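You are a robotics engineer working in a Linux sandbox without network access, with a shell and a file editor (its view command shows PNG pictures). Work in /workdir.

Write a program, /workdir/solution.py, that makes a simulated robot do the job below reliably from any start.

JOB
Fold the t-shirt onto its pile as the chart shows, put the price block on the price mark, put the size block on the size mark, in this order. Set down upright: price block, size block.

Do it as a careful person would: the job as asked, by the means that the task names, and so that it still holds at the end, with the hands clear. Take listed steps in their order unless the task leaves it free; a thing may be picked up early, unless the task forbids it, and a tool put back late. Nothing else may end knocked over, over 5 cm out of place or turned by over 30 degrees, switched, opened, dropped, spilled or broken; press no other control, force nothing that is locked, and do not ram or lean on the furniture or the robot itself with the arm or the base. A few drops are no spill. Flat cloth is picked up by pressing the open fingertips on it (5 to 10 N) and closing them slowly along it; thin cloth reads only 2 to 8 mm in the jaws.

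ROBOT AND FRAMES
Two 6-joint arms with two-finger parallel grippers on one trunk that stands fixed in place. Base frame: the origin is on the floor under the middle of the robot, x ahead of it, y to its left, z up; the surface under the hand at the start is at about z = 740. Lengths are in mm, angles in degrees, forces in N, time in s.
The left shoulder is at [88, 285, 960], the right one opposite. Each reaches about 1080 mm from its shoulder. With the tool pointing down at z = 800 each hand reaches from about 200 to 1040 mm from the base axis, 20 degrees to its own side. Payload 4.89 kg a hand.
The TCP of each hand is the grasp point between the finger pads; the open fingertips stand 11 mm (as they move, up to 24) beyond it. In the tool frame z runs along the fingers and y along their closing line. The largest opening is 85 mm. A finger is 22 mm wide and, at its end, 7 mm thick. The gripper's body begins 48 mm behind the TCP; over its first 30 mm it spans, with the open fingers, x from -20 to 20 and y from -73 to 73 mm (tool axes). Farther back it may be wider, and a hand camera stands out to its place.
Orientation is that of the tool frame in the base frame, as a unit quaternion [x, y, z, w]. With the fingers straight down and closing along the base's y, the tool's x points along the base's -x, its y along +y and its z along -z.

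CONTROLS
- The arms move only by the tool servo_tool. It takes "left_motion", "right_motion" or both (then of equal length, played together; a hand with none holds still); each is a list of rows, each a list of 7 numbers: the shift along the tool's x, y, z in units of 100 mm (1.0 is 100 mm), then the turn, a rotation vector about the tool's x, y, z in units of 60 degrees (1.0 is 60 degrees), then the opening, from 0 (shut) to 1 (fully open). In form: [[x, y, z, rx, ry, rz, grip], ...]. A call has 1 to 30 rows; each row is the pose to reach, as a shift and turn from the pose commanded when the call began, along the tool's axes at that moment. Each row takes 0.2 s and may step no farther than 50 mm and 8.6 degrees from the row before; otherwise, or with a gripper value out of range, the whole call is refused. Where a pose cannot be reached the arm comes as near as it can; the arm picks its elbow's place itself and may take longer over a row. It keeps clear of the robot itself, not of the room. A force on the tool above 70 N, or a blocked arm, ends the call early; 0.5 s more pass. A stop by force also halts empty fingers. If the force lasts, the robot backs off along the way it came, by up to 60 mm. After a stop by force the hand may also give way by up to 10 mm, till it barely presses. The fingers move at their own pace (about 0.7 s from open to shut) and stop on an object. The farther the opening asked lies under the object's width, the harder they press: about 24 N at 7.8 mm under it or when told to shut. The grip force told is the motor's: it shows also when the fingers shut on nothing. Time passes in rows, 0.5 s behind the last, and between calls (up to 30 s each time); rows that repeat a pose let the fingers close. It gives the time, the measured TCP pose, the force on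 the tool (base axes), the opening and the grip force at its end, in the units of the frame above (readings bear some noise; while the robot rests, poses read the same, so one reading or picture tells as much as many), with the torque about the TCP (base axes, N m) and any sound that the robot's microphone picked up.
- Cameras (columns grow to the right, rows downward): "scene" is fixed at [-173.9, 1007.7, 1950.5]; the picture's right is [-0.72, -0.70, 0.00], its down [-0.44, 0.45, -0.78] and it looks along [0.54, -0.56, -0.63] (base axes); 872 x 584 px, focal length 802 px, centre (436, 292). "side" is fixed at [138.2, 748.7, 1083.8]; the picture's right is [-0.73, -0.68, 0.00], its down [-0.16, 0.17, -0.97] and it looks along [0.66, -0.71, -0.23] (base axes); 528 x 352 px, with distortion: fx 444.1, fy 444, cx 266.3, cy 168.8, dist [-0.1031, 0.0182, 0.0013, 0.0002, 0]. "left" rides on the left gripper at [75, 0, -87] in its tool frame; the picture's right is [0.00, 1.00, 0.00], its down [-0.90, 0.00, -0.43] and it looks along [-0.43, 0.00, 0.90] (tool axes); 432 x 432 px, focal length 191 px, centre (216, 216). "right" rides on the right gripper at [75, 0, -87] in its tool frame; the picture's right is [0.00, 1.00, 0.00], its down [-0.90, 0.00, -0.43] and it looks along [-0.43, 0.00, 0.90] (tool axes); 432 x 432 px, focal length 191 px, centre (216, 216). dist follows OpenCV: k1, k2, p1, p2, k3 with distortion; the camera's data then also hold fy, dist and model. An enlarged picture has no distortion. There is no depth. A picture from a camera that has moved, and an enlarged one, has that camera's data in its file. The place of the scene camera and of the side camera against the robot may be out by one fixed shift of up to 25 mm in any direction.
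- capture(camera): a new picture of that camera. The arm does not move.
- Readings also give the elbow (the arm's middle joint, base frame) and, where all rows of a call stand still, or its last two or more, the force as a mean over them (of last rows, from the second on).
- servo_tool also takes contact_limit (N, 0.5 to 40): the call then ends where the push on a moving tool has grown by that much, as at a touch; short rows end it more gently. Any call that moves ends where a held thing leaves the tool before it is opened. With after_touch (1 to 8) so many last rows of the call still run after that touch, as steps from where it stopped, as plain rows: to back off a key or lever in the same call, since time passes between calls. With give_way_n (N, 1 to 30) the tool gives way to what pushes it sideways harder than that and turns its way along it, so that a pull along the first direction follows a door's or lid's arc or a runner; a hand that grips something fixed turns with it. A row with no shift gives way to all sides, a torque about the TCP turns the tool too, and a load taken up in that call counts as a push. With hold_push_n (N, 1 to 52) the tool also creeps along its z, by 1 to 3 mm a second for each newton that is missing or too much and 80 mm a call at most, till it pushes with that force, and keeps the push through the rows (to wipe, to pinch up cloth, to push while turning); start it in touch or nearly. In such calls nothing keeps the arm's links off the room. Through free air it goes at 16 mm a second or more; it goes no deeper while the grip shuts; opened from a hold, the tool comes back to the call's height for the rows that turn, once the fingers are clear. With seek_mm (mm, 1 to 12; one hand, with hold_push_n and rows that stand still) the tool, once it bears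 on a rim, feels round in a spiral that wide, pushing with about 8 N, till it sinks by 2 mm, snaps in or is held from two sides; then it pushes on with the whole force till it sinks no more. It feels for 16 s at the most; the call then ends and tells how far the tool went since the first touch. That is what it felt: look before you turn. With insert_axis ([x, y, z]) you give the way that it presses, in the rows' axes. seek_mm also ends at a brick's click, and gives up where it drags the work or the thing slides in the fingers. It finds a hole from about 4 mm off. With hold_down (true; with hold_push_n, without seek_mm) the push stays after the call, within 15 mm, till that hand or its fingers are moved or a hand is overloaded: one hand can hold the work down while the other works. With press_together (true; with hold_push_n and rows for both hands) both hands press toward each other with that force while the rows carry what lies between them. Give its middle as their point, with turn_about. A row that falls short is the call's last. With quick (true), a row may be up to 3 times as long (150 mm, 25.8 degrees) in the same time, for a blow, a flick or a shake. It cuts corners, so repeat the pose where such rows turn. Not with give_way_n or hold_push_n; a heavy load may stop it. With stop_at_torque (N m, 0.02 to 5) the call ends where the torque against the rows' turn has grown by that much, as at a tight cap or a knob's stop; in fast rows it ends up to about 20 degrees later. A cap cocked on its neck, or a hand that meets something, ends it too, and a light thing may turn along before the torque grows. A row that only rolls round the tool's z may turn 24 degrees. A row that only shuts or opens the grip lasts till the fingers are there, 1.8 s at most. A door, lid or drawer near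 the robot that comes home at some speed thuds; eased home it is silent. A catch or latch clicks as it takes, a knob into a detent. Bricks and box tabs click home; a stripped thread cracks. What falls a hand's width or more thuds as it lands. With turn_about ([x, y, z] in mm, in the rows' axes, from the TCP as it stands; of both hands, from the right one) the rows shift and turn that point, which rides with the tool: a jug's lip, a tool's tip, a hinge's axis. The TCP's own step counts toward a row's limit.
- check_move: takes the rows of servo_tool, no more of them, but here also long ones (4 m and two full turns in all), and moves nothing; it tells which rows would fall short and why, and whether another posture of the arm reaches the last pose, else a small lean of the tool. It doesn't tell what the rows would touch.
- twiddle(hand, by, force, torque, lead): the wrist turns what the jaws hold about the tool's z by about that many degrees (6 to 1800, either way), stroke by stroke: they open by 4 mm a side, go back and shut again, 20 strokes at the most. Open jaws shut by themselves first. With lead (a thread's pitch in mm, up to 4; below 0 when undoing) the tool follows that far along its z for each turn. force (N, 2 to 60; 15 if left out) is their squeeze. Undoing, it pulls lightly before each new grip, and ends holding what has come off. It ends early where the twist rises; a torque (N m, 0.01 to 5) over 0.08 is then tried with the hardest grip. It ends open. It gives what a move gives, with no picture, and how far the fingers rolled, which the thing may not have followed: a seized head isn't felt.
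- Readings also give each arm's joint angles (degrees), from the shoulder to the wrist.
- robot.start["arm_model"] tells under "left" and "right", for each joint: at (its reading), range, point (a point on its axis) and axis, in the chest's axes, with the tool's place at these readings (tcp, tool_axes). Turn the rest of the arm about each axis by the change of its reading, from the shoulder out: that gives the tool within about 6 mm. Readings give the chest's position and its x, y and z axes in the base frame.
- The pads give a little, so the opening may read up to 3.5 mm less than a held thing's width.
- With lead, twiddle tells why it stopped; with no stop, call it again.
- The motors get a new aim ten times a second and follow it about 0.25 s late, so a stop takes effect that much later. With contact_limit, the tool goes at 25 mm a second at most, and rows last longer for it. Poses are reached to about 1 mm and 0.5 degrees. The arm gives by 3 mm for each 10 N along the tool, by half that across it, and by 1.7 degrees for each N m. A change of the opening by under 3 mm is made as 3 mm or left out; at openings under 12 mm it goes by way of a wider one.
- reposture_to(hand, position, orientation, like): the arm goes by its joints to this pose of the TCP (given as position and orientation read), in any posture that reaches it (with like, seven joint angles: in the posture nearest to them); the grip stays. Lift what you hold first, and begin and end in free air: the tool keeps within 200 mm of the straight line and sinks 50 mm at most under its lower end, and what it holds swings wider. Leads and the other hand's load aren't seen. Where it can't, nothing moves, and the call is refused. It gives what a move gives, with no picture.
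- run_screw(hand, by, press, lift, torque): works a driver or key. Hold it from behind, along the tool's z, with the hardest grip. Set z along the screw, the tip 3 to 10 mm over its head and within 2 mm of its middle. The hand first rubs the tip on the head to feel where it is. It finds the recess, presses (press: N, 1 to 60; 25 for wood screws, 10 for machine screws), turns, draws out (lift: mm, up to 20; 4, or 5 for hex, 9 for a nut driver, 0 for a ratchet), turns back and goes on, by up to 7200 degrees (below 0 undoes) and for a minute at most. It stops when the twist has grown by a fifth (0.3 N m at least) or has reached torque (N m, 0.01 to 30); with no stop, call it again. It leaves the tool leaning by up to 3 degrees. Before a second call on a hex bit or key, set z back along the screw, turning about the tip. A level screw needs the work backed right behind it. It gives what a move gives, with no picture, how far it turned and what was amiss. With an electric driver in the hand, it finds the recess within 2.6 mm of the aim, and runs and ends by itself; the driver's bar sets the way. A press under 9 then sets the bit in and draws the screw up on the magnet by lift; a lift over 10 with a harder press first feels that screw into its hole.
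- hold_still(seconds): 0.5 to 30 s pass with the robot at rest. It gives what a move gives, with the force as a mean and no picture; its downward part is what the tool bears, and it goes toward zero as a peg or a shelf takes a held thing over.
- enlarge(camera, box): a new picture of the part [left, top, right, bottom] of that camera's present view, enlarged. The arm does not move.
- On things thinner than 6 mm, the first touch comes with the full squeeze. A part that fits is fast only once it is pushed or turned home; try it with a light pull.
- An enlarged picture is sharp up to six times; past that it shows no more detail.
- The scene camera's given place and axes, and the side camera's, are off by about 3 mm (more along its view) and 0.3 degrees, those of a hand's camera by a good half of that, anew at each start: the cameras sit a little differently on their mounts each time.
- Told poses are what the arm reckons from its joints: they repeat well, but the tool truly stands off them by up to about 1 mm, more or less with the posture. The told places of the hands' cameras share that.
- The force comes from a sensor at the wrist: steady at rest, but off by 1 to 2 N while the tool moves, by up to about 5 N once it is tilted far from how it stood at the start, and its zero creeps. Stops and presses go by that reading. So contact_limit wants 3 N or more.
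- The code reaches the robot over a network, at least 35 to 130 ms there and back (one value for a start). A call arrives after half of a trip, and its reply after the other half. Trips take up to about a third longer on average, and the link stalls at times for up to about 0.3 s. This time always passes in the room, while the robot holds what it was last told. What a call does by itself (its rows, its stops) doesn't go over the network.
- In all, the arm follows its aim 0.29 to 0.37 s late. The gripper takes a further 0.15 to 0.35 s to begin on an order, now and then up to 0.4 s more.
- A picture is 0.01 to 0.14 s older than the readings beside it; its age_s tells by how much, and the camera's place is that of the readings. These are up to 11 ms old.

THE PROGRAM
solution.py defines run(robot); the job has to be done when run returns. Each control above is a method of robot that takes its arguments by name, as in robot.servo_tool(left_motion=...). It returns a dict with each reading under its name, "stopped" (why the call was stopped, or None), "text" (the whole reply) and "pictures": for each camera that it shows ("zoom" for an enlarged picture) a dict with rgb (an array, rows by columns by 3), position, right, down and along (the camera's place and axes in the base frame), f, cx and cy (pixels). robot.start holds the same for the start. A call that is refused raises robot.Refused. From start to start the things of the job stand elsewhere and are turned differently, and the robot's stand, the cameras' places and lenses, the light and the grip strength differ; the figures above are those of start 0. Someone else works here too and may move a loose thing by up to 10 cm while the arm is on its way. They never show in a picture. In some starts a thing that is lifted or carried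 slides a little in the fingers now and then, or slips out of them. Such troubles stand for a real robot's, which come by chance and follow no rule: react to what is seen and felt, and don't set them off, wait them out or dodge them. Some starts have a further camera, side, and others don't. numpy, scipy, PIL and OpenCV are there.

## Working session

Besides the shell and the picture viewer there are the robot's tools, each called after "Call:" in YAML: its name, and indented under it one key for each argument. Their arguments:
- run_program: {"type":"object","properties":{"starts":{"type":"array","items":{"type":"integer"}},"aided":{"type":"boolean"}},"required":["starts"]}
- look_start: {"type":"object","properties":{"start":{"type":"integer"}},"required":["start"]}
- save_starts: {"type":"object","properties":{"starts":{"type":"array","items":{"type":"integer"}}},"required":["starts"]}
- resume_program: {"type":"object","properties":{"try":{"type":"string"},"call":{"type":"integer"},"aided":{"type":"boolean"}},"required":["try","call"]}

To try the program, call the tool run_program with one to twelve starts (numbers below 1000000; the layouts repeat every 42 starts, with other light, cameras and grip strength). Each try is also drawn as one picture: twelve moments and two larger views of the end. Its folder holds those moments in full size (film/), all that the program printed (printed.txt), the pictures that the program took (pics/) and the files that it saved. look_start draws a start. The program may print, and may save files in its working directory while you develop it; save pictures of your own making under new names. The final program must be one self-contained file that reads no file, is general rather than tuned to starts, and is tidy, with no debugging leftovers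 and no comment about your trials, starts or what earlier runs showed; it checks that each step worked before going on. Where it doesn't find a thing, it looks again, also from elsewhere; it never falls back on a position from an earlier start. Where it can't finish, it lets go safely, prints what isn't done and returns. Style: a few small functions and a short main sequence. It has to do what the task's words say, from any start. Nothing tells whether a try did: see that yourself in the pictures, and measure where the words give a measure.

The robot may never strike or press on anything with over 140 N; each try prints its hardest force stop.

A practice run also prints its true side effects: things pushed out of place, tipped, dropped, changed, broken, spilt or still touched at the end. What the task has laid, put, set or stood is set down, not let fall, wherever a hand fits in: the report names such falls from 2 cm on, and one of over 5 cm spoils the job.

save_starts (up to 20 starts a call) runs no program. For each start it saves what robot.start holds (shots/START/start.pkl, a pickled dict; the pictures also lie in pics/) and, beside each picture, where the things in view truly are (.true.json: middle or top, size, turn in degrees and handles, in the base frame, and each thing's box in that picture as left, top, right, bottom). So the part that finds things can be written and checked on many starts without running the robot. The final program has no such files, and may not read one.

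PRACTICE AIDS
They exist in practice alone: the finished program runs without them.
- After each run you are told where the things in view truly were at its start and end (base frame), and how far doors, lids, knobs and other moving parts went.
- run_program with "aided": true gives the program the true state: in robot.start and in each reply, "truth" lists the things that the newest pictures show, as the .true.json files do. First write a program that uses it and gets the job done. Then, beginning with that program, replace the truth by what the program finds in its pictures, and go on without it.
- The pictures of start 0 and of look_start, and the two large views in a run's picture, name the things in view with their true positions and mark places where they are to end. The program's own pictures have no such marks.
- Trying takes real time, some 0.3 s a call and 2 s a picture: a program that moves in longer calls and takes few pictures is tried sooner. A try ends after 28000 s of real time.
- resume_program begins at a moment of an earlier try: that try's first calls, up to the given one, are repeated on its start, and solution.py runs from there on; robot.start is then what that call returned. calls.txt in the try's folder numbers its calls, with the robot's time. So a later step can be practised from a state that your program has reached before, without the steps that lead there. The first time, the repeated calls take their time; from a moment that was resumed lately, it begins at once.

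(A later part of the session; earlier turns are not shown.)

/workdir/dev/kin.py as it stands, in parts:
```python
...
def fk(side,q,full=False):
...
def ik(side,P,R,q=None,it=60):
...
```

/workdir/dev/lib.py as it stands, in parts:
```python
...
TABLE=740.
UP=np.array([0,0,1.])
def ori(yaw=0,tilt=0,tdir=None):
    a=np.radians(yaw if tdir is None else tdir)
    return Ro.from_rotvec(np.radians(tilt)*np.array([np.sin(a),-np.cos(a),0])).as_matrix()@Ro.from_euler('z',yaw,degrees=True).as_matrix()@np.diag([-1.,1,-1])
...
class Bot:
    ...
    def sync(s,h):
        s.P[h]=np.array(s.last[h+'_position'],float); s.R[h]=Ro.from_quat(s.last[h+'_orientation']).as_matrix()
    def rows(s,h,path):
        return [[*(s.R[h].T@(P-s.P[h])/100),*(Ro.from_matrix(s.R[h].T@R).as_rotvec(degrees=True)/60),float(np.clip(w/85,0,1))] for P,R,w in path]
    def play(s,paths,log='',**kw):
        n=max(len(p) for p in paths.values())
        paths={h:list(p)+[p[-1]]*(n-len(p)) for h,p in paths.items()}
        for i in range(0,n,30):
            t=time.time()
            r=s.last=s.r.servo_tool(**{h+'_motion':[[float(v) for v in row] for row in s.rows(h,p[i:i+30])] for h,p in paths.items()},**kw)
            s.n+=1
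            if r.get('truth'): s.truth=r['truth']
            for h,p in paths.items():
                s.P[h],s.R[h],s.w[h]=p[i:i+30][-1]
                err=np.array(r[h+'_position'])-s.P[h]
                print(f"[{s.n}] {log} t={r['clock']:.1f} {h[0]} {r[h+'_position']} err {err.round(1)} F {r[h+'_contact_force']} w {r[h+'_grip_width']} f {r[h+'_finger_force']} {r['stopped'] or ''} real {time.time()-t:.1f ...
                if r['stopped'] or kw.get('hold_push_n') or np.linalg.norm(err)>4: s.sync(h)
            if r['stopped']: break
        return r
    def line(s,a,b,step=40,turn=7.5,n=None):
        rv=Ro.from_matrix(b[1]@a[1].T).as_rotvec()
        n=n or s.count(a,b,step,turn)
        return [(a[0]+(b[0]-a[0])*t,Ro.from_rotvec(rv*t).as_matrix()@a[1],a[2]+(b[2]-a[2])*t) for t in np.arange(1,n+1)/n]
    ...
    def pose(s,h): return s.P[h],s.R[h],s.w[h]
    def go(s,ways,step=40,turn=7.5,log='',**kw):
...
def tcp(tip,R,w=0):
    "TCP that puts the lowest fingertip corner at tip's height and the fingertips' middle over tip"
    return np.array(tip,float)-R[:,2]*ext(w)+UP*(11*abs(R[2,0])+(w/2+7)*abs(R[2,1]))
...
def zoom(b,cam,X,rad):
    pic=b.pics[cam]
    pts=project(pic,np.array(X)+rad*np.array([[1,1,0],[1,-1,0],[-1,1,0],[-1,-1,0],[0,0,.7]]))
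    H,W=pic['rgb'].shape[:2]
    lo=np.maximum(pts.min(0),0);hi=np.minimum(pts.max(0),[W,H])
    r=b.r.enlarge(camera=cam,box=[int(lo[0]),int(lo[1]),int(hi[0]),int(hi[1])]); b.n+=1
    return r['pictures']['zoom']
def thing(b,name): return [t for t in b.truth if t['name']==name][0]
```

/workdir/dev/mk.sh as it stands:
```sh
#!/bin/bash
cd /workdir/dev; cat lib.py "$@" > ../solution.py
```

View /workdir/dev/sheet.png

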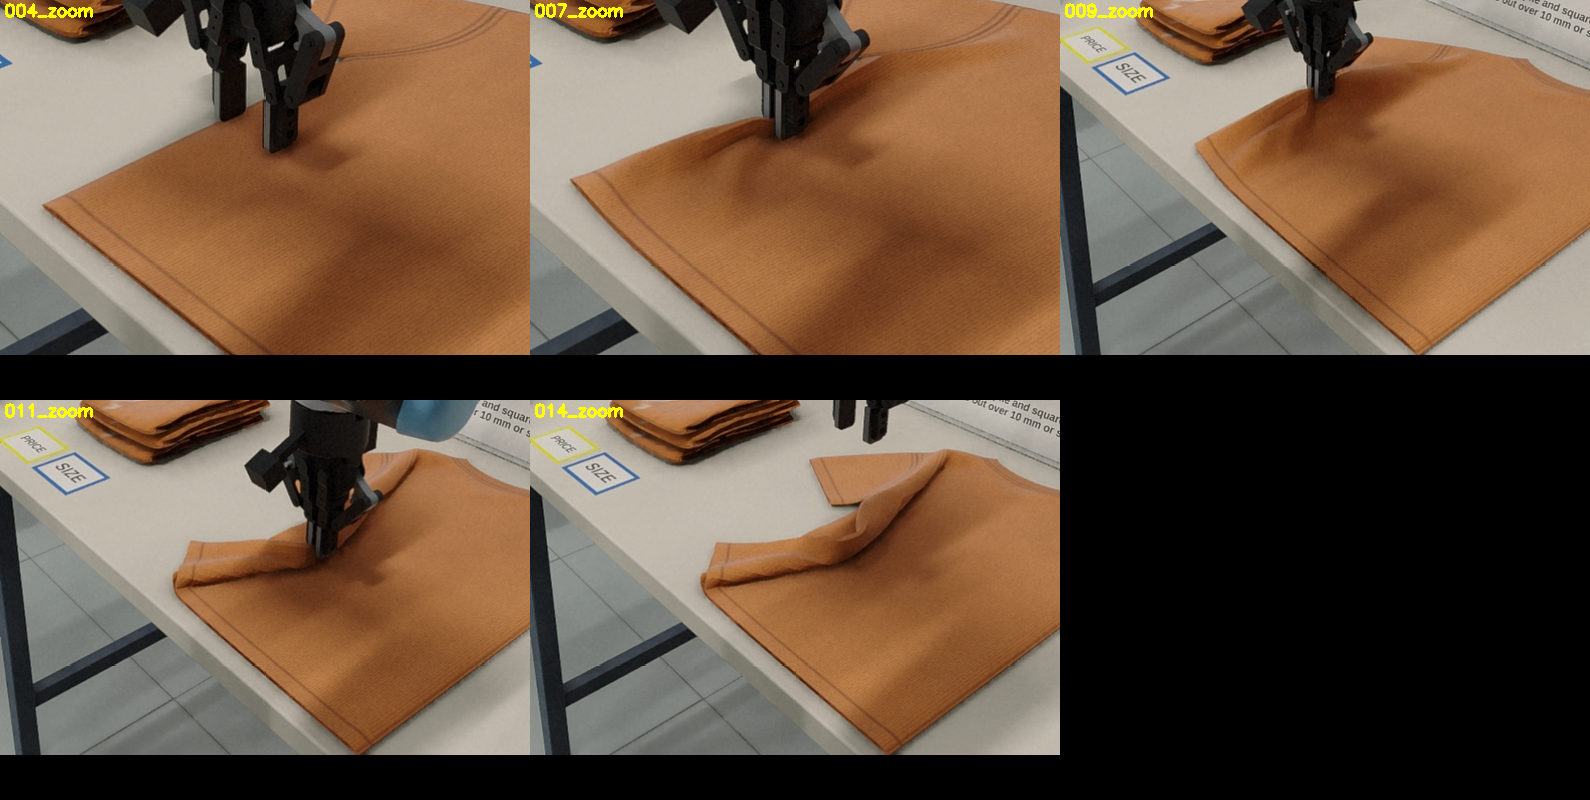

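View /workdir/dev/t.png

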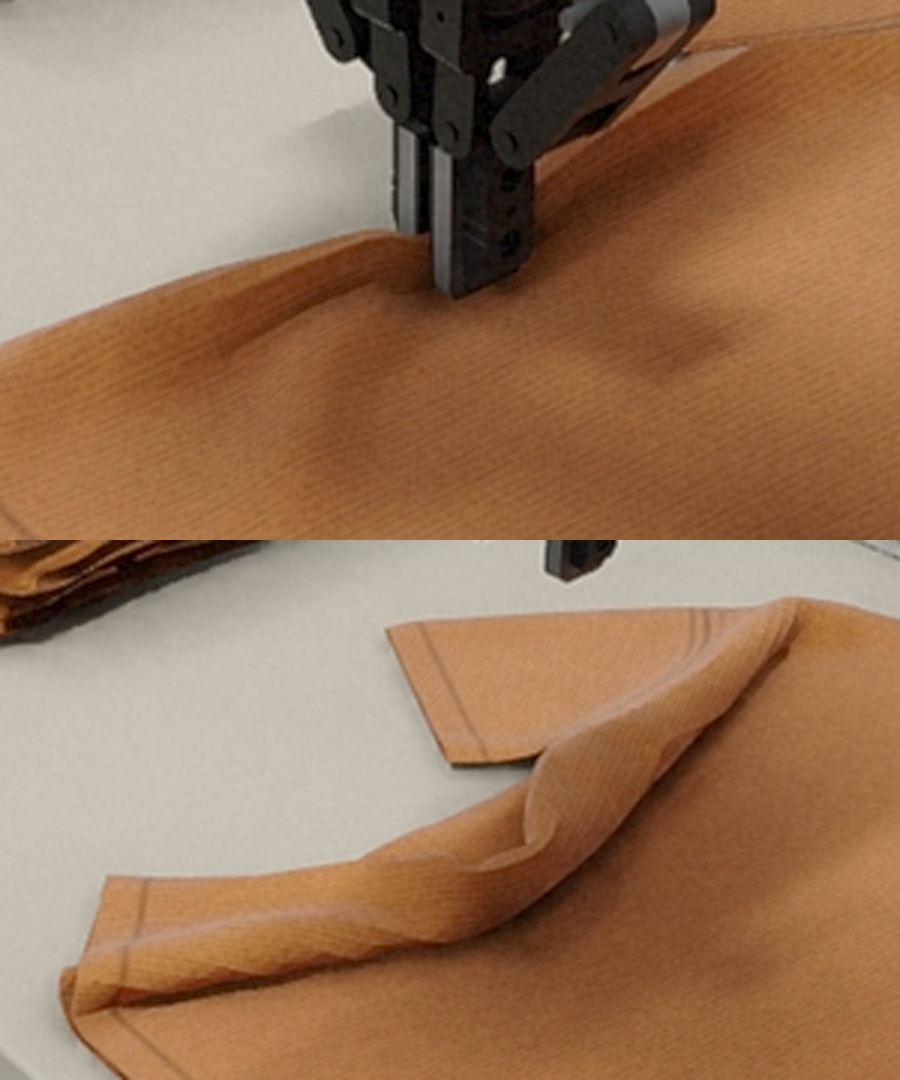

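```bash
cd /workdir; cat > dev/rect.py <<'E'
import json,cv2,numpy as np,sys
def load(f):
    p=json.load(open(f.replace('.png','.json'))); p['rgb']=cv2.imread(f)[:,:,::-1]; return p
def project(pic,X):
    d=np.asarray(X,float)-pic['position']
    z=d@np.array(pic['along']); x=d@np.array(pic['right'])/z; y=d@np.array(pic['down'])/z
    if pic.get('dist'):
        k1,k2,p1,p2,k3=pic['dist']; r=x*x+y*y; k=1+k1*r+k2*r*r+k3*r**3
        x,y=x*k+2*p1*x*y+p2*(r+2*x*x),y*k+p1*(r+2*y*y)+2*p2*x*y
    return np.stack([pic['cx']+pic['f']*x,pic['cy']+pic.get('fy',pic['f'])*y],-1)
def rect(pic,o,u,ar,sr,z,k=1.5,grid=50):
    u=np.array([u[0],u[1],0.]);u/=np.linalg.norm(u); v=np.array([-u[1],u[0],0])
    A,S=np.meshgrid(np.arange(ar[1],ar[0],-1/k),np.arange(sr[1],sr[0],-1/k),indexing='ij')
    X=np.array([o[0],o[1],z])+A[...,None]*u+S[...,None]*v
    m=(project(pic,X)-.5).astype(np.float32)
    im=cv2.remap(np.ascontiguousarray(pic['rgb']),m[...,0],m[...,1],cv2.INTER_LINEAR)[:,:,::-1]
    im=(255*(im/255.)**.8).astype(np.uint8).copy()
    if grid:
        ov=im.copy()
        for a in range(-2000,2000,grid):
            cv2.line(ov,(0,int((ar[1]-a)*k)),(5000,int((ar[1]-a)*k)),(255,255,0),1); cv2.line(ov,(int((sr[1]-a)*k),0),(int((sr[1]-a)*k),5000),(255,255,0),1)
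        im=cv2.addWeighted(im,.7,ov,.3,0)
        for a in range(-2000,2000,grid):
            cv2.putText(im,str(a),(2,int((ar[1]-a)*k)-2),0,.4,(255,0,0)); cv2.putText(im,str(a),(int((sr[1]-a)*k)+2,12),0,.4,(255,0,0))
    return im
if __name__=='__main__':
    s=4
    t=json.load(open(f'shots/{s}/pics/000_scene.true.json'))['things'][0]; c=np.array(t['own_corners']); hem=(c[0]+c[1])/2
    cv2.imwrite('dev/t.png',rect(load(f'shots/{s}/pics/000_scene.png'),hem,np.array(t['neck'])-hem,(-60,520),(-300,600),742,k=1.6))
E
python3 dev/rect.py
```

```text
(no output)
```

View /workdir/dev/t.png

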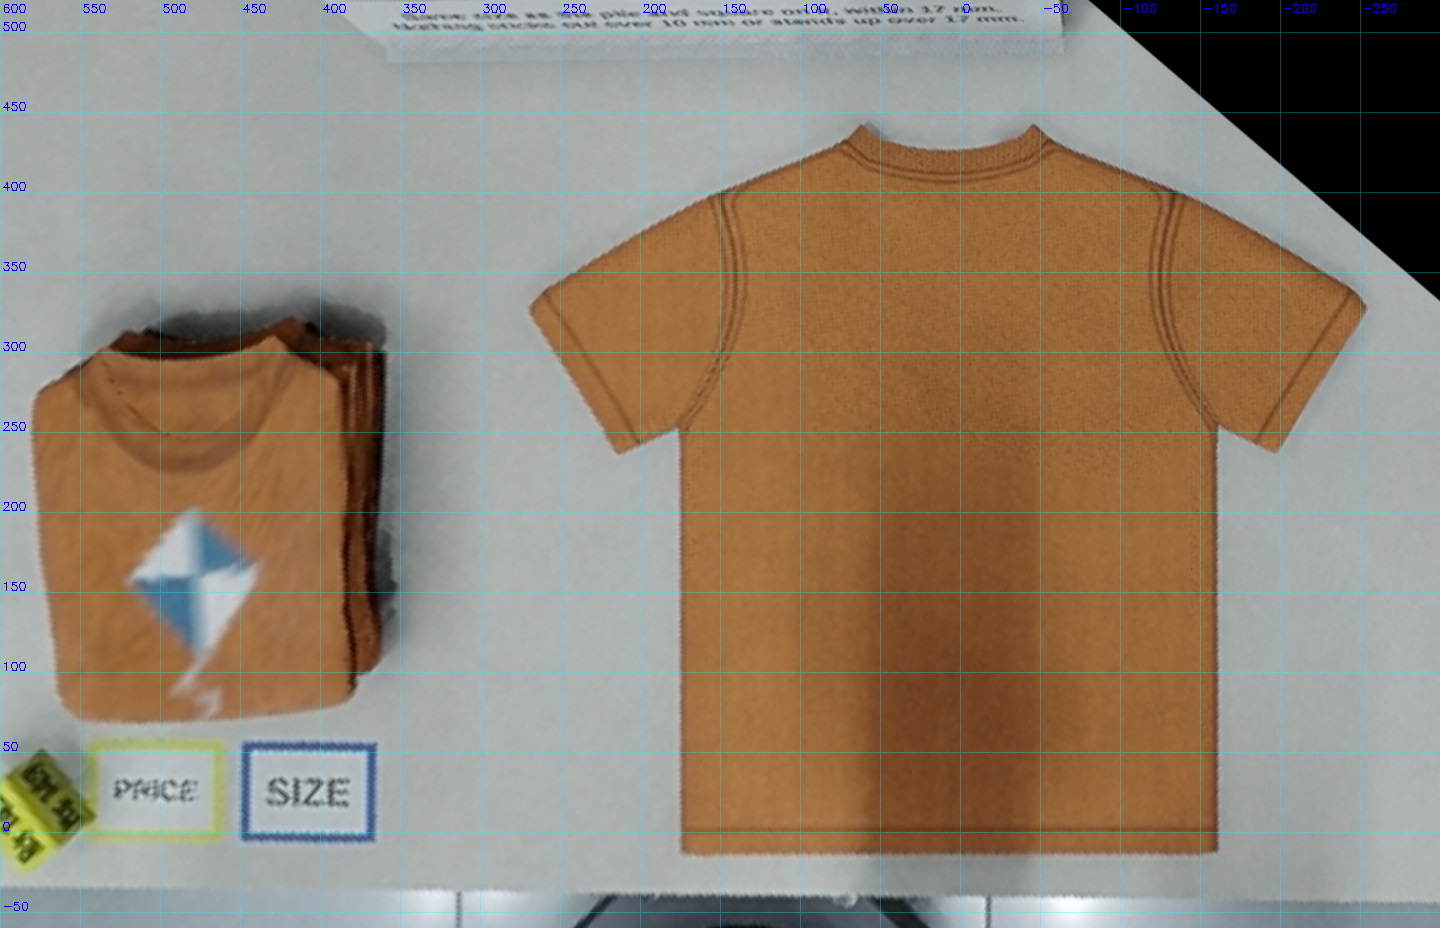

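```bash
cd /workdir; python3 - <<'E'
s=open('dev/lib.py').read()
s=s.replace("if r['stopped'] or kw.get('hold_push_n') or np.linalg.norm(err)>4: s.sync(h)","if r['stopped'] or kw.get('hold_push_n') or (np.linalg.norm(err)>1.5 and np.linalg.norm(r[h+'_contact_force'])<4): s.sync(h)")
s+='''
def rot(axis,deg): return Ro.from_rotvec(np.array(axis,float)*np.radians(deg)).as_matrix()
class Shirt:
    def __init__(s,t):
        c=np.array(t['own_corners']); s.hem=(c[0]+c[1])/2; u=np.array(t['neck'])-s.hem; u[2]=0
        s.u=u/np.linalg.norm(u); s.v=np.cross(UP,s.u); s.yaw=np.degrees(np.arctan2(u[1],u[0]))
    def __call__(s,a,t,z=0): return np.array([*(s.hem+a*s.u+t*s.v)[:2],TABLE+z])
def look(b,h,X,height=230,other=None):
    "hand camera over X"
    R=ori(0,5)
    cam=np.array([X[0]-110,X[1],TABLE+height+87])
    w={h:[(cam-R@np.array([75,0,-87.]),R,85)]}
    if other: w.update(other)
    b.go(w,log='look',step=48)
    r=b.r.capture(camera=h); b.n+=1; b.pics[h]=r['pictures'][h]
    if r.get('truth'): b.truth=r['truth']
    return b.pics[h]
'''
open('dev/lib.py','w').write(s)
E
cat > dev/e2.py <<'E'
def run(robot):
    t0=time.time(); print('wall',t0)
    b=Bot(robot); b.pics=dict(robot.start['pictures'])
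    S=Shirt(thing(b,'orange t-shirt'))
    varA = S.hem[1]>-272
    F=92; w=24
    Rr=ori(S.yaw,30); Rl=ori(S.yaw,0) if varA else ori(S.yaw-90,20)
    # finger middle, direction in which the hand shifts while closing
    g={'right':(318,240-10-w/2,Rr,-S.v*w/2)}
    g['left']=(16,167-9-w/2,Rl,-S.v*w/2) if varA else (10+w/2,167-4,Rl,S.u*w/2)
    b.go({h:[(tcp(S(a,s,80),R,w),R,w),(tcp(S(a,s,6),R,w),R,w)] for h,(a,s,R,d) in g.items()},log='over')
    b.play({h:[b.pose(h)]*5 for h in g},hold_push_n=7,log='press')
    b.play({h:[(b.P[h]+g[h][3]*k,b.R[h],w*(1-k)) for k in (.25,.5,.75,1,1,1)] for h in g},hold_push_n=7,log='pinch')
    zoom(b,'side',S(180,140),200)
    b.play({h:[(b.P[h]+UP*8,b.R[h],0)] for h in g},log='lift')
    paths={}
    for h,(a,s,R,d) in g.items():
        a+=d@S.u; r=s+d@S.v-F
        roll=40 if h=='right' else 10
        paths[h]=[]
        for t in np.linspace(0,1,21)[1:]:
            Rt=rot(S.u,roll*t)@R
            paths[h].append((tcp(S(a,F+r*np.cos(t*np.pi),6+4*t+.8*r*np.sin(t*np.pi)),Rt),Rt,0))
    b.play({h:p[:11] for h,p in paths.items()},log='arc1')
    zoom(b,'side',S(180,100),200)
    b.play({h:p[11:] for h,p in paths.items()},log='arc2')
    zoom(b,'side',S(180,100),200)
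    b.play({h:[(b.P[h]+UP*4,b.R[h],25)]*3+[(b.P[h]-S.v*10*k+UP*(4+10*k),b.R[h],25) for k in (1,2,4,8)] for h in g},log='release')
    look(b,'right',S(220,0),other={'left':[((550,200,950),ori(0),85)]})
    zoom(b,'side',S(180,100),200)
    print('wall',time.time(),time.time()-t0)
E
dev/mk.sh e2.py
```

```text
(no output)
```

Call:
run_program:
  starts: [3,12]
  aided: true

```text
start 3: the program crashed; ended at 8 s after 6 calls; force stops 0; side effects: none; picture: runs/005_start3/film.png
truly, at the start (base frame, mm): orange t-shirt middle [835.0, -262.0, 742.0], its own corners (two of the hem, then the upper outer ends) [[608.0, -434.0, 742.0], [600.0, -101.0, 742.0], [944.0, -7.0, 743.0], [956.0, -512.0, 743.0]], the middle of its top edge [1038.0, -257.0, 742.0], 100% lying open; price block middle [794.0, 312.0, 757.0], turned 150.0 degrees; price mark top [647.0, 190.0, 740.0], turned -90.0 degrees; size block middle [657.0, 362.0, 757.0], turned 30.0 degrees; size mark top [647.0, 95.0, 740.0], turned -90.0 degrees; folded orange t-shirt middle [827.0, 129.0, 792.0], turned -86.0 degrees; folded orange t-shirt middle [840.0, 131.0, 771.0], turned -85.0 degrees; folded orange t-shirt middle [834.0, 134.0, 750.0], turned -88.0 degrees
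truly, at the end (base frame, mm): orange t-shirt middle [835.0, -262.0, 742.0], its own corners (two of the hem, then the upper outer ends) [[608.0, -434.0, 742.0], [600.0, -101.0, 742.0], [944.0, -7.0, 743.0], [956.0, -512.0, 743.0]], the middle of its top edge [1038.0, -257.0, 742.0], 100% lying open; price block middle [794.0, 312.0, 757.0], turned 150.0 degrees; price mark top [647.0, 190.0, 740.0], turned -90.0 degrees; size block middle [657.0, 362.0, 757.0], turned 30.0 degrees; size mark top [647.0, 95.0, 740.0], turned -90.0 degrees; folded orange t-shirt middle [827.0, 129.0, 792.0], turned -86.0 degrees; folded orange t-shirt middle [840.0, 131.0, 771.0], turned -85.0 degrees; folded orange t-shirt middle [834.0, 134.0, 750.0], turned -88.0 degrees; folding chart middle [1169.0, -196.0, 879.0], turned -90.0 degrees
wall 1798278686.1310346
[1] over t=2.6 r [849.3, -69.3, 887.5] err [-55.3 -27.1 115.2] F [-1.4, -0.6, -0.2] w 35.1 f 0.1  real 2.0
[1] over t=2.6 l [599.9, -35.8, 896.8] err [-16.6  85.4 126.8] F [-0.7, 0.2, -0.2] w 35.5 f 0.1  real 2.0
[2] press t=4.8 r [854.4, -69.4, 875.7] err [  5.1  -0.1 -11.8] F [-1.5, -0.2, -0.7] w 24.4 f 0.1  real 2.2
[2] press t=4.8 l [599.9, -35.5, 885.1] err [  0.    0.3 -11.7] F [0.1, 1.2, 0.6] w 24.4 f 0.1  real 2.2
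[3] pinch t=6.7 r [857.5, -80.6, 869.3] err [ 2.8  0.8 -6.4] F [-1.5, -0.4, -0.4] w 0.0 f 29.1  real 2.1
[3] pinch t=6.7 l [600.4, -47.1, 877.5] err [ 0.2  0.4 -7.6] F [0.1, 0.2, 0.2] w 0.0 f 26.5  real 2.1
[5] lift t=7.7 r [857.7, -81.0, 877.8] err [ 0.2 -0.4  0.5] F [-1.6, -0.4, -0.8] w 0.0 f 29.0  real 1.0
[5] lift t=7.7 l [600.2, -47.4, 885.1] err [-0.2 -0.3 -0.4] F [-1.0, -0.3, -0.2] w 0.0 f 25.8  real 1.0
Traceback (most recent call last):
  File "solution.py", line 107, in run
    b.play({h:p[:11] for h,p in paths.items()},log='arc1')
    ~~~~~~^^^^^^^^^^^^^^^^^^^^^^^^^^^^^^^^^^^^^^^^^^^^^^^^
  File "solution.py", line 25, in play
    r=s.last=s.r.servo_tool(**{h+'_motion':[[float(v) for v in row] for row in s.rows(h,p[i:i+30])] for h,p in paths.items()},**kw)
             ~~~~~~~~~~~~~~^^^^^^^^^^^^^^^^^^^^^^^^^^^^^^^^^^^^^^^^^^^^^^^^^^^^^^^^^^^^^^^^^^^^^^^^^^^^^^^^^^^^^^^^^^^^^^^^^^^^^^^^
Refused: row 1 steps farther than a row can; nothing moved

start 12: the program crashed; ended at 8 s after 6 calls; force stops 0; side effects: none; picture: runs/005_start12/film.png
truly, at the start (base frame, mm): orange t-shirt middle [840.0, -269.0, 742.0], its own corners (two of the hem, then the upper outer ends) [[620.0, -451.0, 742.0], [598.0, -119.0, 742.0], [938.0, -9.0, 743.0], [972.0, -513.0, 743.0]], the middle of its top edge [1042.0, -255.0, 742.0], 100% lying open; price block middle [767.0, 283.0, 757.0], turned -113.0 degrees; price mark top [647.0, 190.0, 740.0], turned -90.0 degrees; size block middle [885.0, 335.0, 757.0], turned -173.0 degrees; size mark top [647.0, 95.0, 740.0], turned -90.0 degrees; folded orange t-shirt middle [795.0, 112.0, 792.0], turned -84.0 degrees; folded orange t-shirt middle [808.0, 116.0, 771.0], turned -83.0 degrees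; folded orange t-shirt middle [801.0, 119.0, 750.0], turned -86.0 degrees
truly, at the end (base frame, mm): orange t-shirt middle [840.0, -269.0, 742.0], its own corners (two of the hem, then the upper outer ends) [[620.0, -451.0, 742.0], [598.0, -119.0, 742.0], [938.0, -9.0, 743.0], [972.0, -513.0, 743.0]], the middle of its top edge [1042.0, -255.0, 742.0], 100% lying open; price block middle [767.0, 283.0, 757.0], turned -113.0 degrees; price mark top [647.0, 190.0, 740.0], turned -90.0 degrees; size block middle [885.0, 335.0, 757.0], turned -173.0 degrees; size mark top [647.0, 95.0, 740.0], turned -90.0 degrees; folded orange t-shirt middle [795.0, 112.0, 792.0], turned -84.0 degrees; folded orange t-shirt middle [808.0, 116.0, 771.0], turned -83.0 degrees; folded orange t-shirt middle [801.0, 119.0, 750.0], turned -86.0 degrees; folding chart middle [1179.0, -205.0, 879.0], turned -91.0 degrees
wall 1798278684.5124118
[1] over t=2.9 r [858.5, -63.9, 868.7] err [-40.7 -17.5  96.4] F [0.2, 1.5, 0.8] w 28.8 f 0.0  real 2.4
[1] over t=2.9 l [609.9, -75.0, 861.3] err [-9.2 37.7 89. ] F [-0.4, -0.4, 0.2] w 28.8 f 0.2  real 2.4
[2] press t=5.0 r [867.0, -63.7, 851.7] err [  8.5   0.2 -17. ] F [0.5, 1.6, 1.0] w 23.9 f 0.0  real 1.7
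[2] press t=5.0 l [610.8, -81.1, 843.6] err [  0.9  -6.1 -17.7] F [-0.1, -0.4, 0.4] w 23.9 f 0.1  real 1.7
[3] pinch t=6.9 r [873.1, -74.8, 842.3] err [ 5.3  0.9 -9.4] F [0.3, 1.2, 1.2] w 0.0 f 16.6  real 2.5
[3] pinch t=6.9 l [623.5, -83.4, 834.4] err [ 0.7 -3.1 -9.2] F [0.1, -0.4, 0.8] w 0.0 f 17.5  real 2.5
[5] lift t=7.9 r [873.3, -75.2, 850.2] err [ 0.2 -0.4 -0.1] F [0.4, 1.5, 0.4] w 0.0 f 17.4  real 1.1
[5] lift t=7.9 l [623.2, -83.1, 841.7] err [-0.3  0.3 -0.7] F [0.5, -0.4, -0.6] w 0.0 f 17.1  real 1.1
Traceback (most recent call last):
  File "solution.py", line 107, in run
    b.play({h:p[:11] for h,p in paths.items()},log='arc1')
    ~~~~~~^^^^^^^^^^^^^^^^^^^^^^^^^^^^^^^^^^^^^^^^^^^^^^^^
  File "solution.py", line 25, in play
    r=s.last=s.r.servo_tool(**{h+'_motion':[[float(v) for v in row] for row in s.rows(h,p[i:i+30])] for h,p in paths.items()},**kw)
             ~~~~~~~~~~~~~~^^^^^^^^^^^^^^^^^^^^^^^^^^^^^^^^^^^^^^^^^^^^^^^^^^^^^^^^^^^^^^^^^^^^^^^^^^^^^^^^^^^^^^^^^^^^^^^^^^^^^^^^
Refused: row 1 steps farther than a row can; nothing moved
```

```bash
cd /workdir; for d in $(ls -d runs/* | tail -2); do echo $d; cat $d/printed.txt; done
```

```text
runs/005_start12
wall 1798278684.5124118
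[1] over t=2.9 r [858.5, -63.9, 868.7] err [-40.7 -17.5  96.4] F [0.2, 1.5, 0.8] w 28.8 f 0.0  real 2.4
[1] over t=2.9 l [609.9, -75.0, 861.3] err [-9.2 37.7 89. ] F [-0.4, -0.4, 0.2] w 28.8 f 0.2  real 2.4
[2] press t=5.0 r [867.0, -63.7, 851.7] err [  8.5   0.2 -17. ] F [0.5, 1.6, 1.0] w 23.9 f 0.0  real 1.7
[2] press t=5.0 l [610.8, -81.1, 843.6] err [  0.9  -6.1 -17.7] F [-0.1, -0.4, 0.4] w 23.9 f 0.1  real 1.7
[3] pinch t=6.9 r [873.1, -74.8, 842.3] err [ 5.3  0.9 -9.4] F [0.3, 1.2, 1.2] w 0.0 f 16.6  real 2.5
[3] pinch t=6.9 l [623.5, -83.4, 834.4] err [ 0.7 -3.1 -9.2] F [0.1, -0.4, 0.8] w 0.0 f 17.5  real 2.5
[5] lift t=7.9 r [873.3, -75.2, 850.2] err [ 0.2 -0.4 -0.1] F [0.4, 1.5, 0.4] w 0.0 f 17.4  real 1.1
[5] lift t=7.9 l [623.2, -83.1, 841.7] err [-0.3  0.3 -0.7] F [0.5, -0.4, -0.6] w 0.0 f 17.1  real 1.1
Traceback (most recent call last):
  File "solution.py", line 107, in run
    b.play({h:p[:11] for h,p in paths.items()},log='arc1')
    ~~~~~~^^^^^^^^^^^^^^^^^^^^^^^^^^^^^^^^^^^^^^^^^^^^^^^^
  File "solution.py", line 25, in play
    r=s.last=s.r.servo_tool(**{h+'_motion':[[float(v) for v in row] for row in s.rows(h,p[i:i+30])] for h,p in paths.items()},**kw)
             ~~~~~~~~~~~~~~^^^^^^^^^^^^^^^^^^^^^^^^^^^^^^^^^^^^^^^^^^^^^^^^^^^^^^^^^^^^^^^^^^^^^^^^^^^^^^^^^^^^^^^^^^^^^^^^^^^^^^^^
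Refused: row 1 steps farther than a row can; nothing moved
runs/005_start3
wall 1798278686.1310346
[1] over t=2.6 r [849.3, -69.3, 887.5] err [-55.3 -27.1 115.2] F [-1.4, -0.6, -0.2] w 35.1 f 0.1  real 2.0
[1] over t=2.6 l [599.9, -35.8, 896.8] err [-16.6  85.4 126.8] F [-0.7, 0.2, -0.2] w 35.5 f 0.1  real 2.0
[2] press t=4.8 r [854.4, -69.4, 875.7] err [  5.1  -0.1 -11.8] F [-1.5, -0.2, -0.7] w 24.4 f 0.1  real 2.2
[2] press t=4.8 l [599.9, -35.5, 885.1] err [  0.    0.3 -11.7] F [0.1, 1.2, 0.6] w 24.4 f 0.1  real 2.2
[3] pinch t=6.7 r [857.5, -80.6, 869.3] err [ 2.8  0.8 -6.4] F [-1.5, -0.4, -0.4] w 0.0 f 29.1  real 2.1
[3] pinch t=6.7 l [600.4, -47.1, 877.5] err [ 0.2  0.4 -7.6] F [0.1, 0.2, 0.2] w 0.0 f 26.5  real 2.1
[5] lift t=7.7 r [857.7, -81.0, 877.8] err [ 0.2 -0.4  0.5] F [-1.6, -0.4, -0.8] w 0.0 f 29.0  real 1.0
[5] lift t=7.7 l [600.2, -47.4, 885.1] err [-0.2 -0.3 -0.4] F [-1.0, -0.3, -0.2] w 0.0 f 25.8  real 1.0
Traceback (most recent call last):
  File "solution.py", line 107, in run
    b.play({h:p[:11] for h,p in paths.items()},log='arc1')
    ~~~~~~^^^^^^^^^^^^^^^^^^^^^^^^^^^^^^^^^^^^^^^^^^^^^^^^
  File "solution.py", line 25, in play
    r=s.last=s.r.servo_tool(**{h+'_motion':[[float(v) for v in row] for row in s.rows(h,p[i:i+30])] for h,p in paths.items()},**kw)
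             ~~~~~~~~~~~~~~^^^^^^^^^^^^^^^^^^^^^^^^^^^^^^^^^^^^^^^^^^^^^^^^^^^^^^^^^^^^^^^^^^^^^^^^^^^^^^^^^^^^^^^^^^^^^^^^^^^^^^^^
Refused: row 1 steps farther than a row can; nothing moved
```

View /workdir/runs/005_start3/film.png

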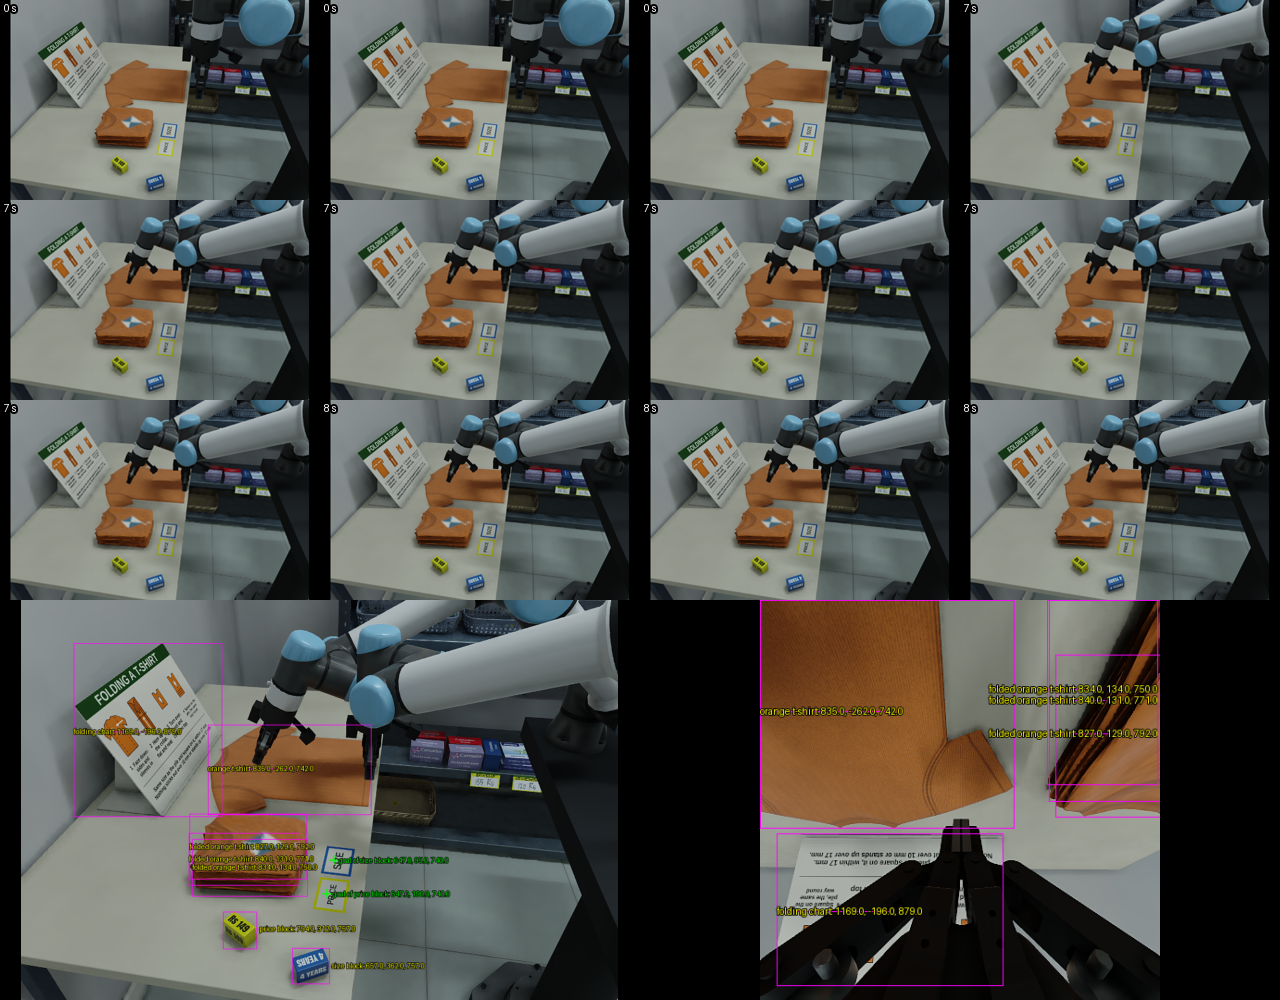

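```bash
cd /workdir; cat > dev/col.py <<'E'
from kin import *
def caps(side,q,w=20):
    P,R,p,a=fk(side,q,True)
    sg=1 if side=='left' else -1
    inn=np.cross(p[4]-p[3],a[4]); 
    w1=p[3]; w2=p[4]; lat=(w2-w1); lat=lat/np.linalg.norm(lat)
    z=R[:,2]; w3=P-242*z; ax5=(w3-w2)/np.linalg.norm(w3-w2)
    el=p[2]; base=np.array([60,420.*sg,960])
    sh=base+lat*138; el2=el+lat*131
    C={'upper':(sh,el2,55),'elbow':(el-lat*20,el2+lat*10,58),'fore':(el,w1,42),'w1':(w1-lat*20,w2,42),'w2':(w2-ax5*20,w3,42),'w3':(w3-z*20,P-z*90,42),
       'grip':(P-z*65+R[:,1]*(25+w/4),P-z*65-R[:,1]*(25+w/4),22),'fing':(P-z*50,P+z*12,12+w/2),'cam':(P-z*120+R[:,0]*30,P-z*95+R[:,0]*80,22)}
    return C
def segd(p1,q1,p2,q2):
    t=np.linspace(0,1,25)[:,None]; X=p1+(q1-p1)*t; d=q2-p2
    s=np.clip((X-p2)@d/(d@d),0,1)[:,None]
    return np.linalg.norm(X-p2-s*d,axis=1).min()
def clear(ql,qr,wl=20,wr=20):
    A=caps('left',ql,wl);B=caps('right',qr,wr)
    return min((round(segd(a[0],a[1],b[0],b[1])-a[2]-b[2]),ka,kb) for ka,a in A.items() for kb,b in B.items())
def pair(Pl,Rl,Pr,Rr):
    ql,el=ik('left',np.array(Pl,float),Rl);qr,er=ik('right',np.array(Pr,float),Rr)
    return round(el),round(er),clear(ql,qr),ql.round(),qr.round()
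if __name__=='__main__':
    print(pair([599.9,-35.8,896.8],ori(1),[849.3,-69.3,887.5],ori(1,22,1)))
    print(pair([609.9,-75,861],ori(-65,15,-90),[858.5,-63.9,868.7],ori(1,22,1)))
E
cd dev; python3 col.py; cd ..
cat > dev/e3.py <<'E'
import pickle
def run(robot):
    b=Bot(robot); rng=np.random.default_rng(0); out=[]
    for i in range(60):
        if i%2:
            y=rng.uniform(-450,-50)
            Pl=np.array([rng.uniform(580,680),y,780]); Rl=ori(rng.choice([0,-90,-45]),rng.uniform(10,50),rng.uniform(-90,10))
            Pr=np.array([rng.uniform(820,950),y+rng.uniform(-80,80),780]); Rr=ori(0,rng.uniform(10,35),rng.uniform(0,70))
        else:
            y=rng.uniform(-150,100); x=rng.uniform(600,800); d=rng.uniform(50,100); t=rng.uniform(0,35); ya=rng.choice([0,90])
            Pl=np.array([x,y+d,780]); Rl=ori(-ya,t,rng.uniform(-90,0)); Pr=np.array([x,y-d,780]); Rr=ori(ya,t,rng.uniform(0,90))
        r=robot.check_move(left_motion=[[float(v) for v in b.rows('left',[(Pl,Rl,20)])[0]]],right_motion=[[float(v) for v in b.rows('right',[(Pr,Rr,20)])[0]]])
        out.append((Pl,Rl,Pr,Rr,r['text']))
        if i<2: print(r)
    pickle.dump(out,open('chk.pkl','wb'))
E
dev/mk.sh e3.py
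```

```text
(0, 0, (1, 'w3', 'w2'), array([ 29.,  35.,  81., 116.,  90.,  30.]), array([ 17.,  49.,  66., 136.,  96.,  15.]))
(0, 0, (3, 'w3', 'w2'), array([ 27.,  38.,  86., 130.,  77., -37.]), array([ 17.,  51.,  64., 137.,  96.,  15.]))
```

Call:
run_program:
  starts: [3]
  aided: true

```text
start 3: the program ran to its end; ended at 3 s after 60 calls; force stops 0; side effects: none; picture: runs/006_start3/film.png
truly, at the start (base frame, mm): orange t-shirt middle [835.0, -262.0, 742.0], its own corners (two of the hem, then the upper outer ends) [[608.0, -434.0, 742.0], [600.0, -101.0, 742.0], [944.0, -7.0, 743.0], [956.0, -512.0, 743.0]], the middle of its top edge [1038.0, -257.0, 742.0], 100% lying open; price block middle [794.0, 312.0, 757.0], turned 150.0 degrees; price mark top [647.0, 190.0, 740.0], turned -90.0 degrees; size block middle [657.0, 362.0, 757.0], turned 30.0 degrees; size mark top [647.0, 95.0, 740.0], turned -90.0 degrees; folded orange t-shirt middle [827.0, 129.0, 792.0], turned -86.0 degrees; folded orange t-shirt middle [840.0, 131.0, 771.0], turned -85.0 degrees; folded orange t-shirt middle [834.0, 134.0, 750.0], turned -88.0 degrees
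truly, at the end (base frame, mm): orange t-shirt middle [835.0, -262.0, 742.0], its own corners (two of the hem, then the upper outer ends) [[608.0, -434.0, 742.0], [600.0, -101.0, 742.0], [944.0, -7.0, 743.0], [956.0, -512.0, 743.0]], the middle of its top edge [1038.0, -257.0, 742.0], 100% lying open; price block middle [794.0, 312.0, 757.0], turned 150.0 degrees; price mark top [647.0, 190.0, 740.0], turned -90.0 degrees; size block middle [657.0, 362.0, 757.0], turned 30.0 degrees; size mark top [647.0, 95.0, 740.0], turned -90.0 degrees; folded orange t-shirt middle [827.0, 129.0, 792.0], turned -86.0 degrees; folded orange t-shirt middle [840.0, 131.0, 771.0], turned -85.0 degrees; folded orange t-shirt middle [834.0, 134.0, 750.0], turned -88.0 degrees
101.0, 742.0]], 'top_z': 748.0, 'own_corners': [[608.0, -434.0, 742.0], [600.0, -101.0, 742.0], [944.0, -7.0, 743.0], [956.0, -512.0, 743.0]], 'lies_open': 1.0, 'neck': [1038.0, -257.0, 742.0]}, {'name': 'price block', 'centre': [794.0, 312.0, 757.0], 'size': [55.0, 28.0, 34.0], 'yaw': 150.0, 'tilt': 0, 'foot_top_z': [740.0, 774.0]}, {'name': 'price mark', 'top': [647.0, 190.0, 740.0], 'size': [84.0, 62.0], 'yaw': -90.0}, {'name': 'size block', 'centre': [657.0, 362.0, 757.0], 'size': [55.0, 28.0, 34.0], 'yaw': 30.0, 'tilt': 0, 'foot_top_z': [740.0, 774.0]}, {'name': 'size mark', 'top': [647.0, 95.0, 740.0], 'size': [84.0, 62.0], 'yaw': -90.0}, {'name': 'folded orange t-shirt', 'centre': [827.0, 129.0, 792.0], 'size': [189.0, 229.0, 21.0], 'yaw': -86.0, 'tilt': 0, 'foot_top_z': [782.0, 802.0]}, {'name': 'folded orange t-shirt', 'centre': [840.0, 131.0, 771.0], 'size': [189.0, 229.0, 21.0], 'yaw': -85.0, 'tilt': 0, 'foot_top_z': [758.0, 783.0]}, {'name': 'folded orange t-shirt', 'centre': [834.0, 134.0, 750.0], 'size':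 [189.0, 229.0, 21.0], 'yaw': -88.0, 'tilt': 0, 'foot_top_z': [738.0, 762.0]}], 'pictures': {}}
{'stopped': None, 'text': 'every row is in reach', 'every row is in reach': '', 'truth': [{'name': 'orange t-shirt', 'centre': [835.0, -262.0, 742.0], 'corners': [[608.0, -434.0, 742.0], [956.0, -512.0, 743.0], [944.0, -7.0, 743.0], [600.0, -101.0, 742.0]], 'top_z': 748.0, 'own_corners': [[608.0, -434.0, 742.0], [600.0, -101.0, 742.0], [944.0, -7.0, 743.0], [956.0, -512.0, 743.0]], 'lies_open': 1.0, 'neck': [1038.0, -257.0, 742.0]}, {'name': 'price block', 'centre': [794.0, 312.0, 757.0], 'size': [55.0, 28.0, 34.0], 'yaw': 150.0, 'tilt': 0, 'foot_top_z': [740.0, 774.0]}, {'name': 'price mark', 'top': [647.0, 190.0, 740.0], 'size': [84.0, 62.0], 'yaw': -90.0}, {'name': 'size block', 'centre': [657.0, 362.0, 757.0], 'size': [55.0, 28.0, 34.0], 'yaw': 30.0, 'tilt': 0, 'foot_top_z': [740.0, 774.0]}, {'name': 'size mark', 'top': [647.0, 95.0, 740.0], 'size': [84.0, 62.0], 'yaw': -90.0}, {'name': 'folded orange t-shirt', 'centre': [827.0, 129.0, 792.0], 'size': [189.0, 229.0, 21.0], 'yaw': -86.0, 'tilt': 0, 'foot_top_z': [782.0, 802.0]}, {'name': 'folded orange t-shirt', 'centre': [840.0, 131.0, 771.0], 'size': [189.0, 229.0, 21.0], 'yaw': -85.0, 'tilt': 0, 'foot_top_z': [758.0, 783.0]}, {'name': 'folded orange t-shirt', 'centre': [834.0, 134.0, 750.0], 'size': [189.0, 229.0, 21.0], 'yaw': -88.0, 'tilt': 0, 'foot_top_z': [738.0, 762.0]}], 'pictures': {}}
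```

```bash
cd /workdir/dev; d=$(ls -d ../runs/* | tail -1); ls $d; python3 - $d <<'E'
from col import *
import sys
res=[]
for Pl,Rl,Pr,Rr,t in pickle.load(open(sys.argv[1]+'/chk.pkl','rb')):
    res.append((pair(Pl,Rl,Pr,Rr)[:3],t[:260].replace('\n',' | ')))
for r in sorted(res,key=lambda r:r[0][2][0])[8:45]: print(r)
E
```

```text
calls.txt
chk.pkl
film
film.png
pics
printed.txt
solution.py
((0, 0, (40, 'w3', 'w2')), 'every row is in reach')
((0, 0, (43, 'grip', 'grip')), 'every row is in reach')
((0, 0, (43, 'grip', 'grip')), 'every row is in reach')
((0, 0, (50, 'w3', 'w3')), 'every row is in reach')
((0, 0, (53, 'fing', 'fing')), 'every row is in reach')
((0, 0, (54, 'w3', 'w3')), 'every row is in reach')
((0, 0, (55, 'grip', 'grip')), 'every row is in reach')
((0, 0, (55, 'fing', 'fing')), 'every row is in reach')
((0, 0, (57, 'fing', 'fing')), 'every row is in reach')
((0, 0, (58, 'w3', 'w3')), 'every row is in reach')
((0, 0, (61, 'fing', 'fing')), 'every row is in reach')
((0, 0, (61, 'grip', 'grip')), 'every row is in reach')
((0, 0, (63, 'grip', 'grip')), 'every row is in reach')
((0, 0, (64, 'w3', 'w2')), 'every row is in reach')
((0, 0, (65, 'grip', 'grip')), 'every row is in reach')
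((0, 0, (67, 'w3', 'w2')), 'every row is in reach')
((0, 0, (69, 'w3', 'w3')), 'every row is in reach')
((0, 0, (74, 'w3', 'w2')), 'every row is in reach')
((0, 0, (75, 'w3', 'w2')), 'every row is in reach')
((0, 0, (77, 'w3', 'w2')), 'every row is in reach')
((0, 0, (81, 'w3', 'w3')), 'every row is in reach')
((0, 0, (84, 'grip', 'grip')), 'every row is in reach')
((0, 0, (87, 'grip', 'cam')), 'every row is in reach')
((0, 0, (87, 'fing', 'fing')), 'every row is in reach')
((0, 0, (88, 'w3', 'upper')), 'every row is in reach')
((0, 0, (90, 'w3', 'w2')), 'every row is in reach')
((0, 0, (90, 'grip', 'w2')), 'every row is in reach')
((0, 0, (91, 'grip', 'cam')), 'every row is in reach')
((0, 0, (93, 'w3', 'elbow')), 'every row is in reach')
((0, 0, (93, 'w3', 'w2')), 'every row is in reach')
((0, 0, (97, 'w3', 'w2')), 'every row is in reach')
((141, 0, (97, 'w3', 'w2')), 'left hand would fall short: row 1 (row 1: joint 3 at its end (1 is at the shoulder); short by 30.0 mm and 0.0 degrees; no clear posture reaches the last pose from here; it does with the tool turned by [-21.0, -21.0, 0.0] degrees about the base axes)')
((0, 0, (97, 'w3', 'elbow')), 'every row is in reach')
((0, 0, (98, 'grip', 'w2')), 'every row is in reach')
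((0, 0, (102, 'w3', 'w2')), 'every row is in reach')
((0, 0, (108, 'w3', 'w3')), 'every row is in reach')
((0, 0, (109, 'fing', 'fing')), 'every row is in reach')
```

```bash
cd /workdir/dev; d=$(ls -d ../runs/* | tail -1); python3 - $d <<'E'
from col import *
import sys
res=[]
for Pl,Rl,Pr,Rr,t in pickle.load(open(sys.argv[1]+'/chk.pkl','rb')):
    res.append((pair(Pl,Rl,Pr,Rr)[:3],t[:200].replace('\n',' | ')))
for r in sorted(res,key=lambda r:r[0][2][0])[:8]: print(r)
E
```

```text
((0, 0, (1, 'grip', 'grip')), 'every row is in reach')
((0, 0, (8, 'grip', 'grip')), 'every row is in reach')
((0, 0, (12, 'w3', 'w2')), 'left hand would fall short: row 1 (row 1: the arm would meet the other arm; short by 7.0 mm and 1.0 degrees; another posture of the arm reaches the last pose)')
((0, 0, (14, 'w3', 'w2')), 'every row is in reach')
((0, 0, (21, 'w3', 'w2')), 'every row is in reach')
((0, 0, (23, 'grip', 'cam')), 'every row is in reach')
((0, 0, (28, 'grip', 'grip')), 'every row is in reach')
((0, 0, (30, 'w3', 'w2')), 'every row is in reach')
```

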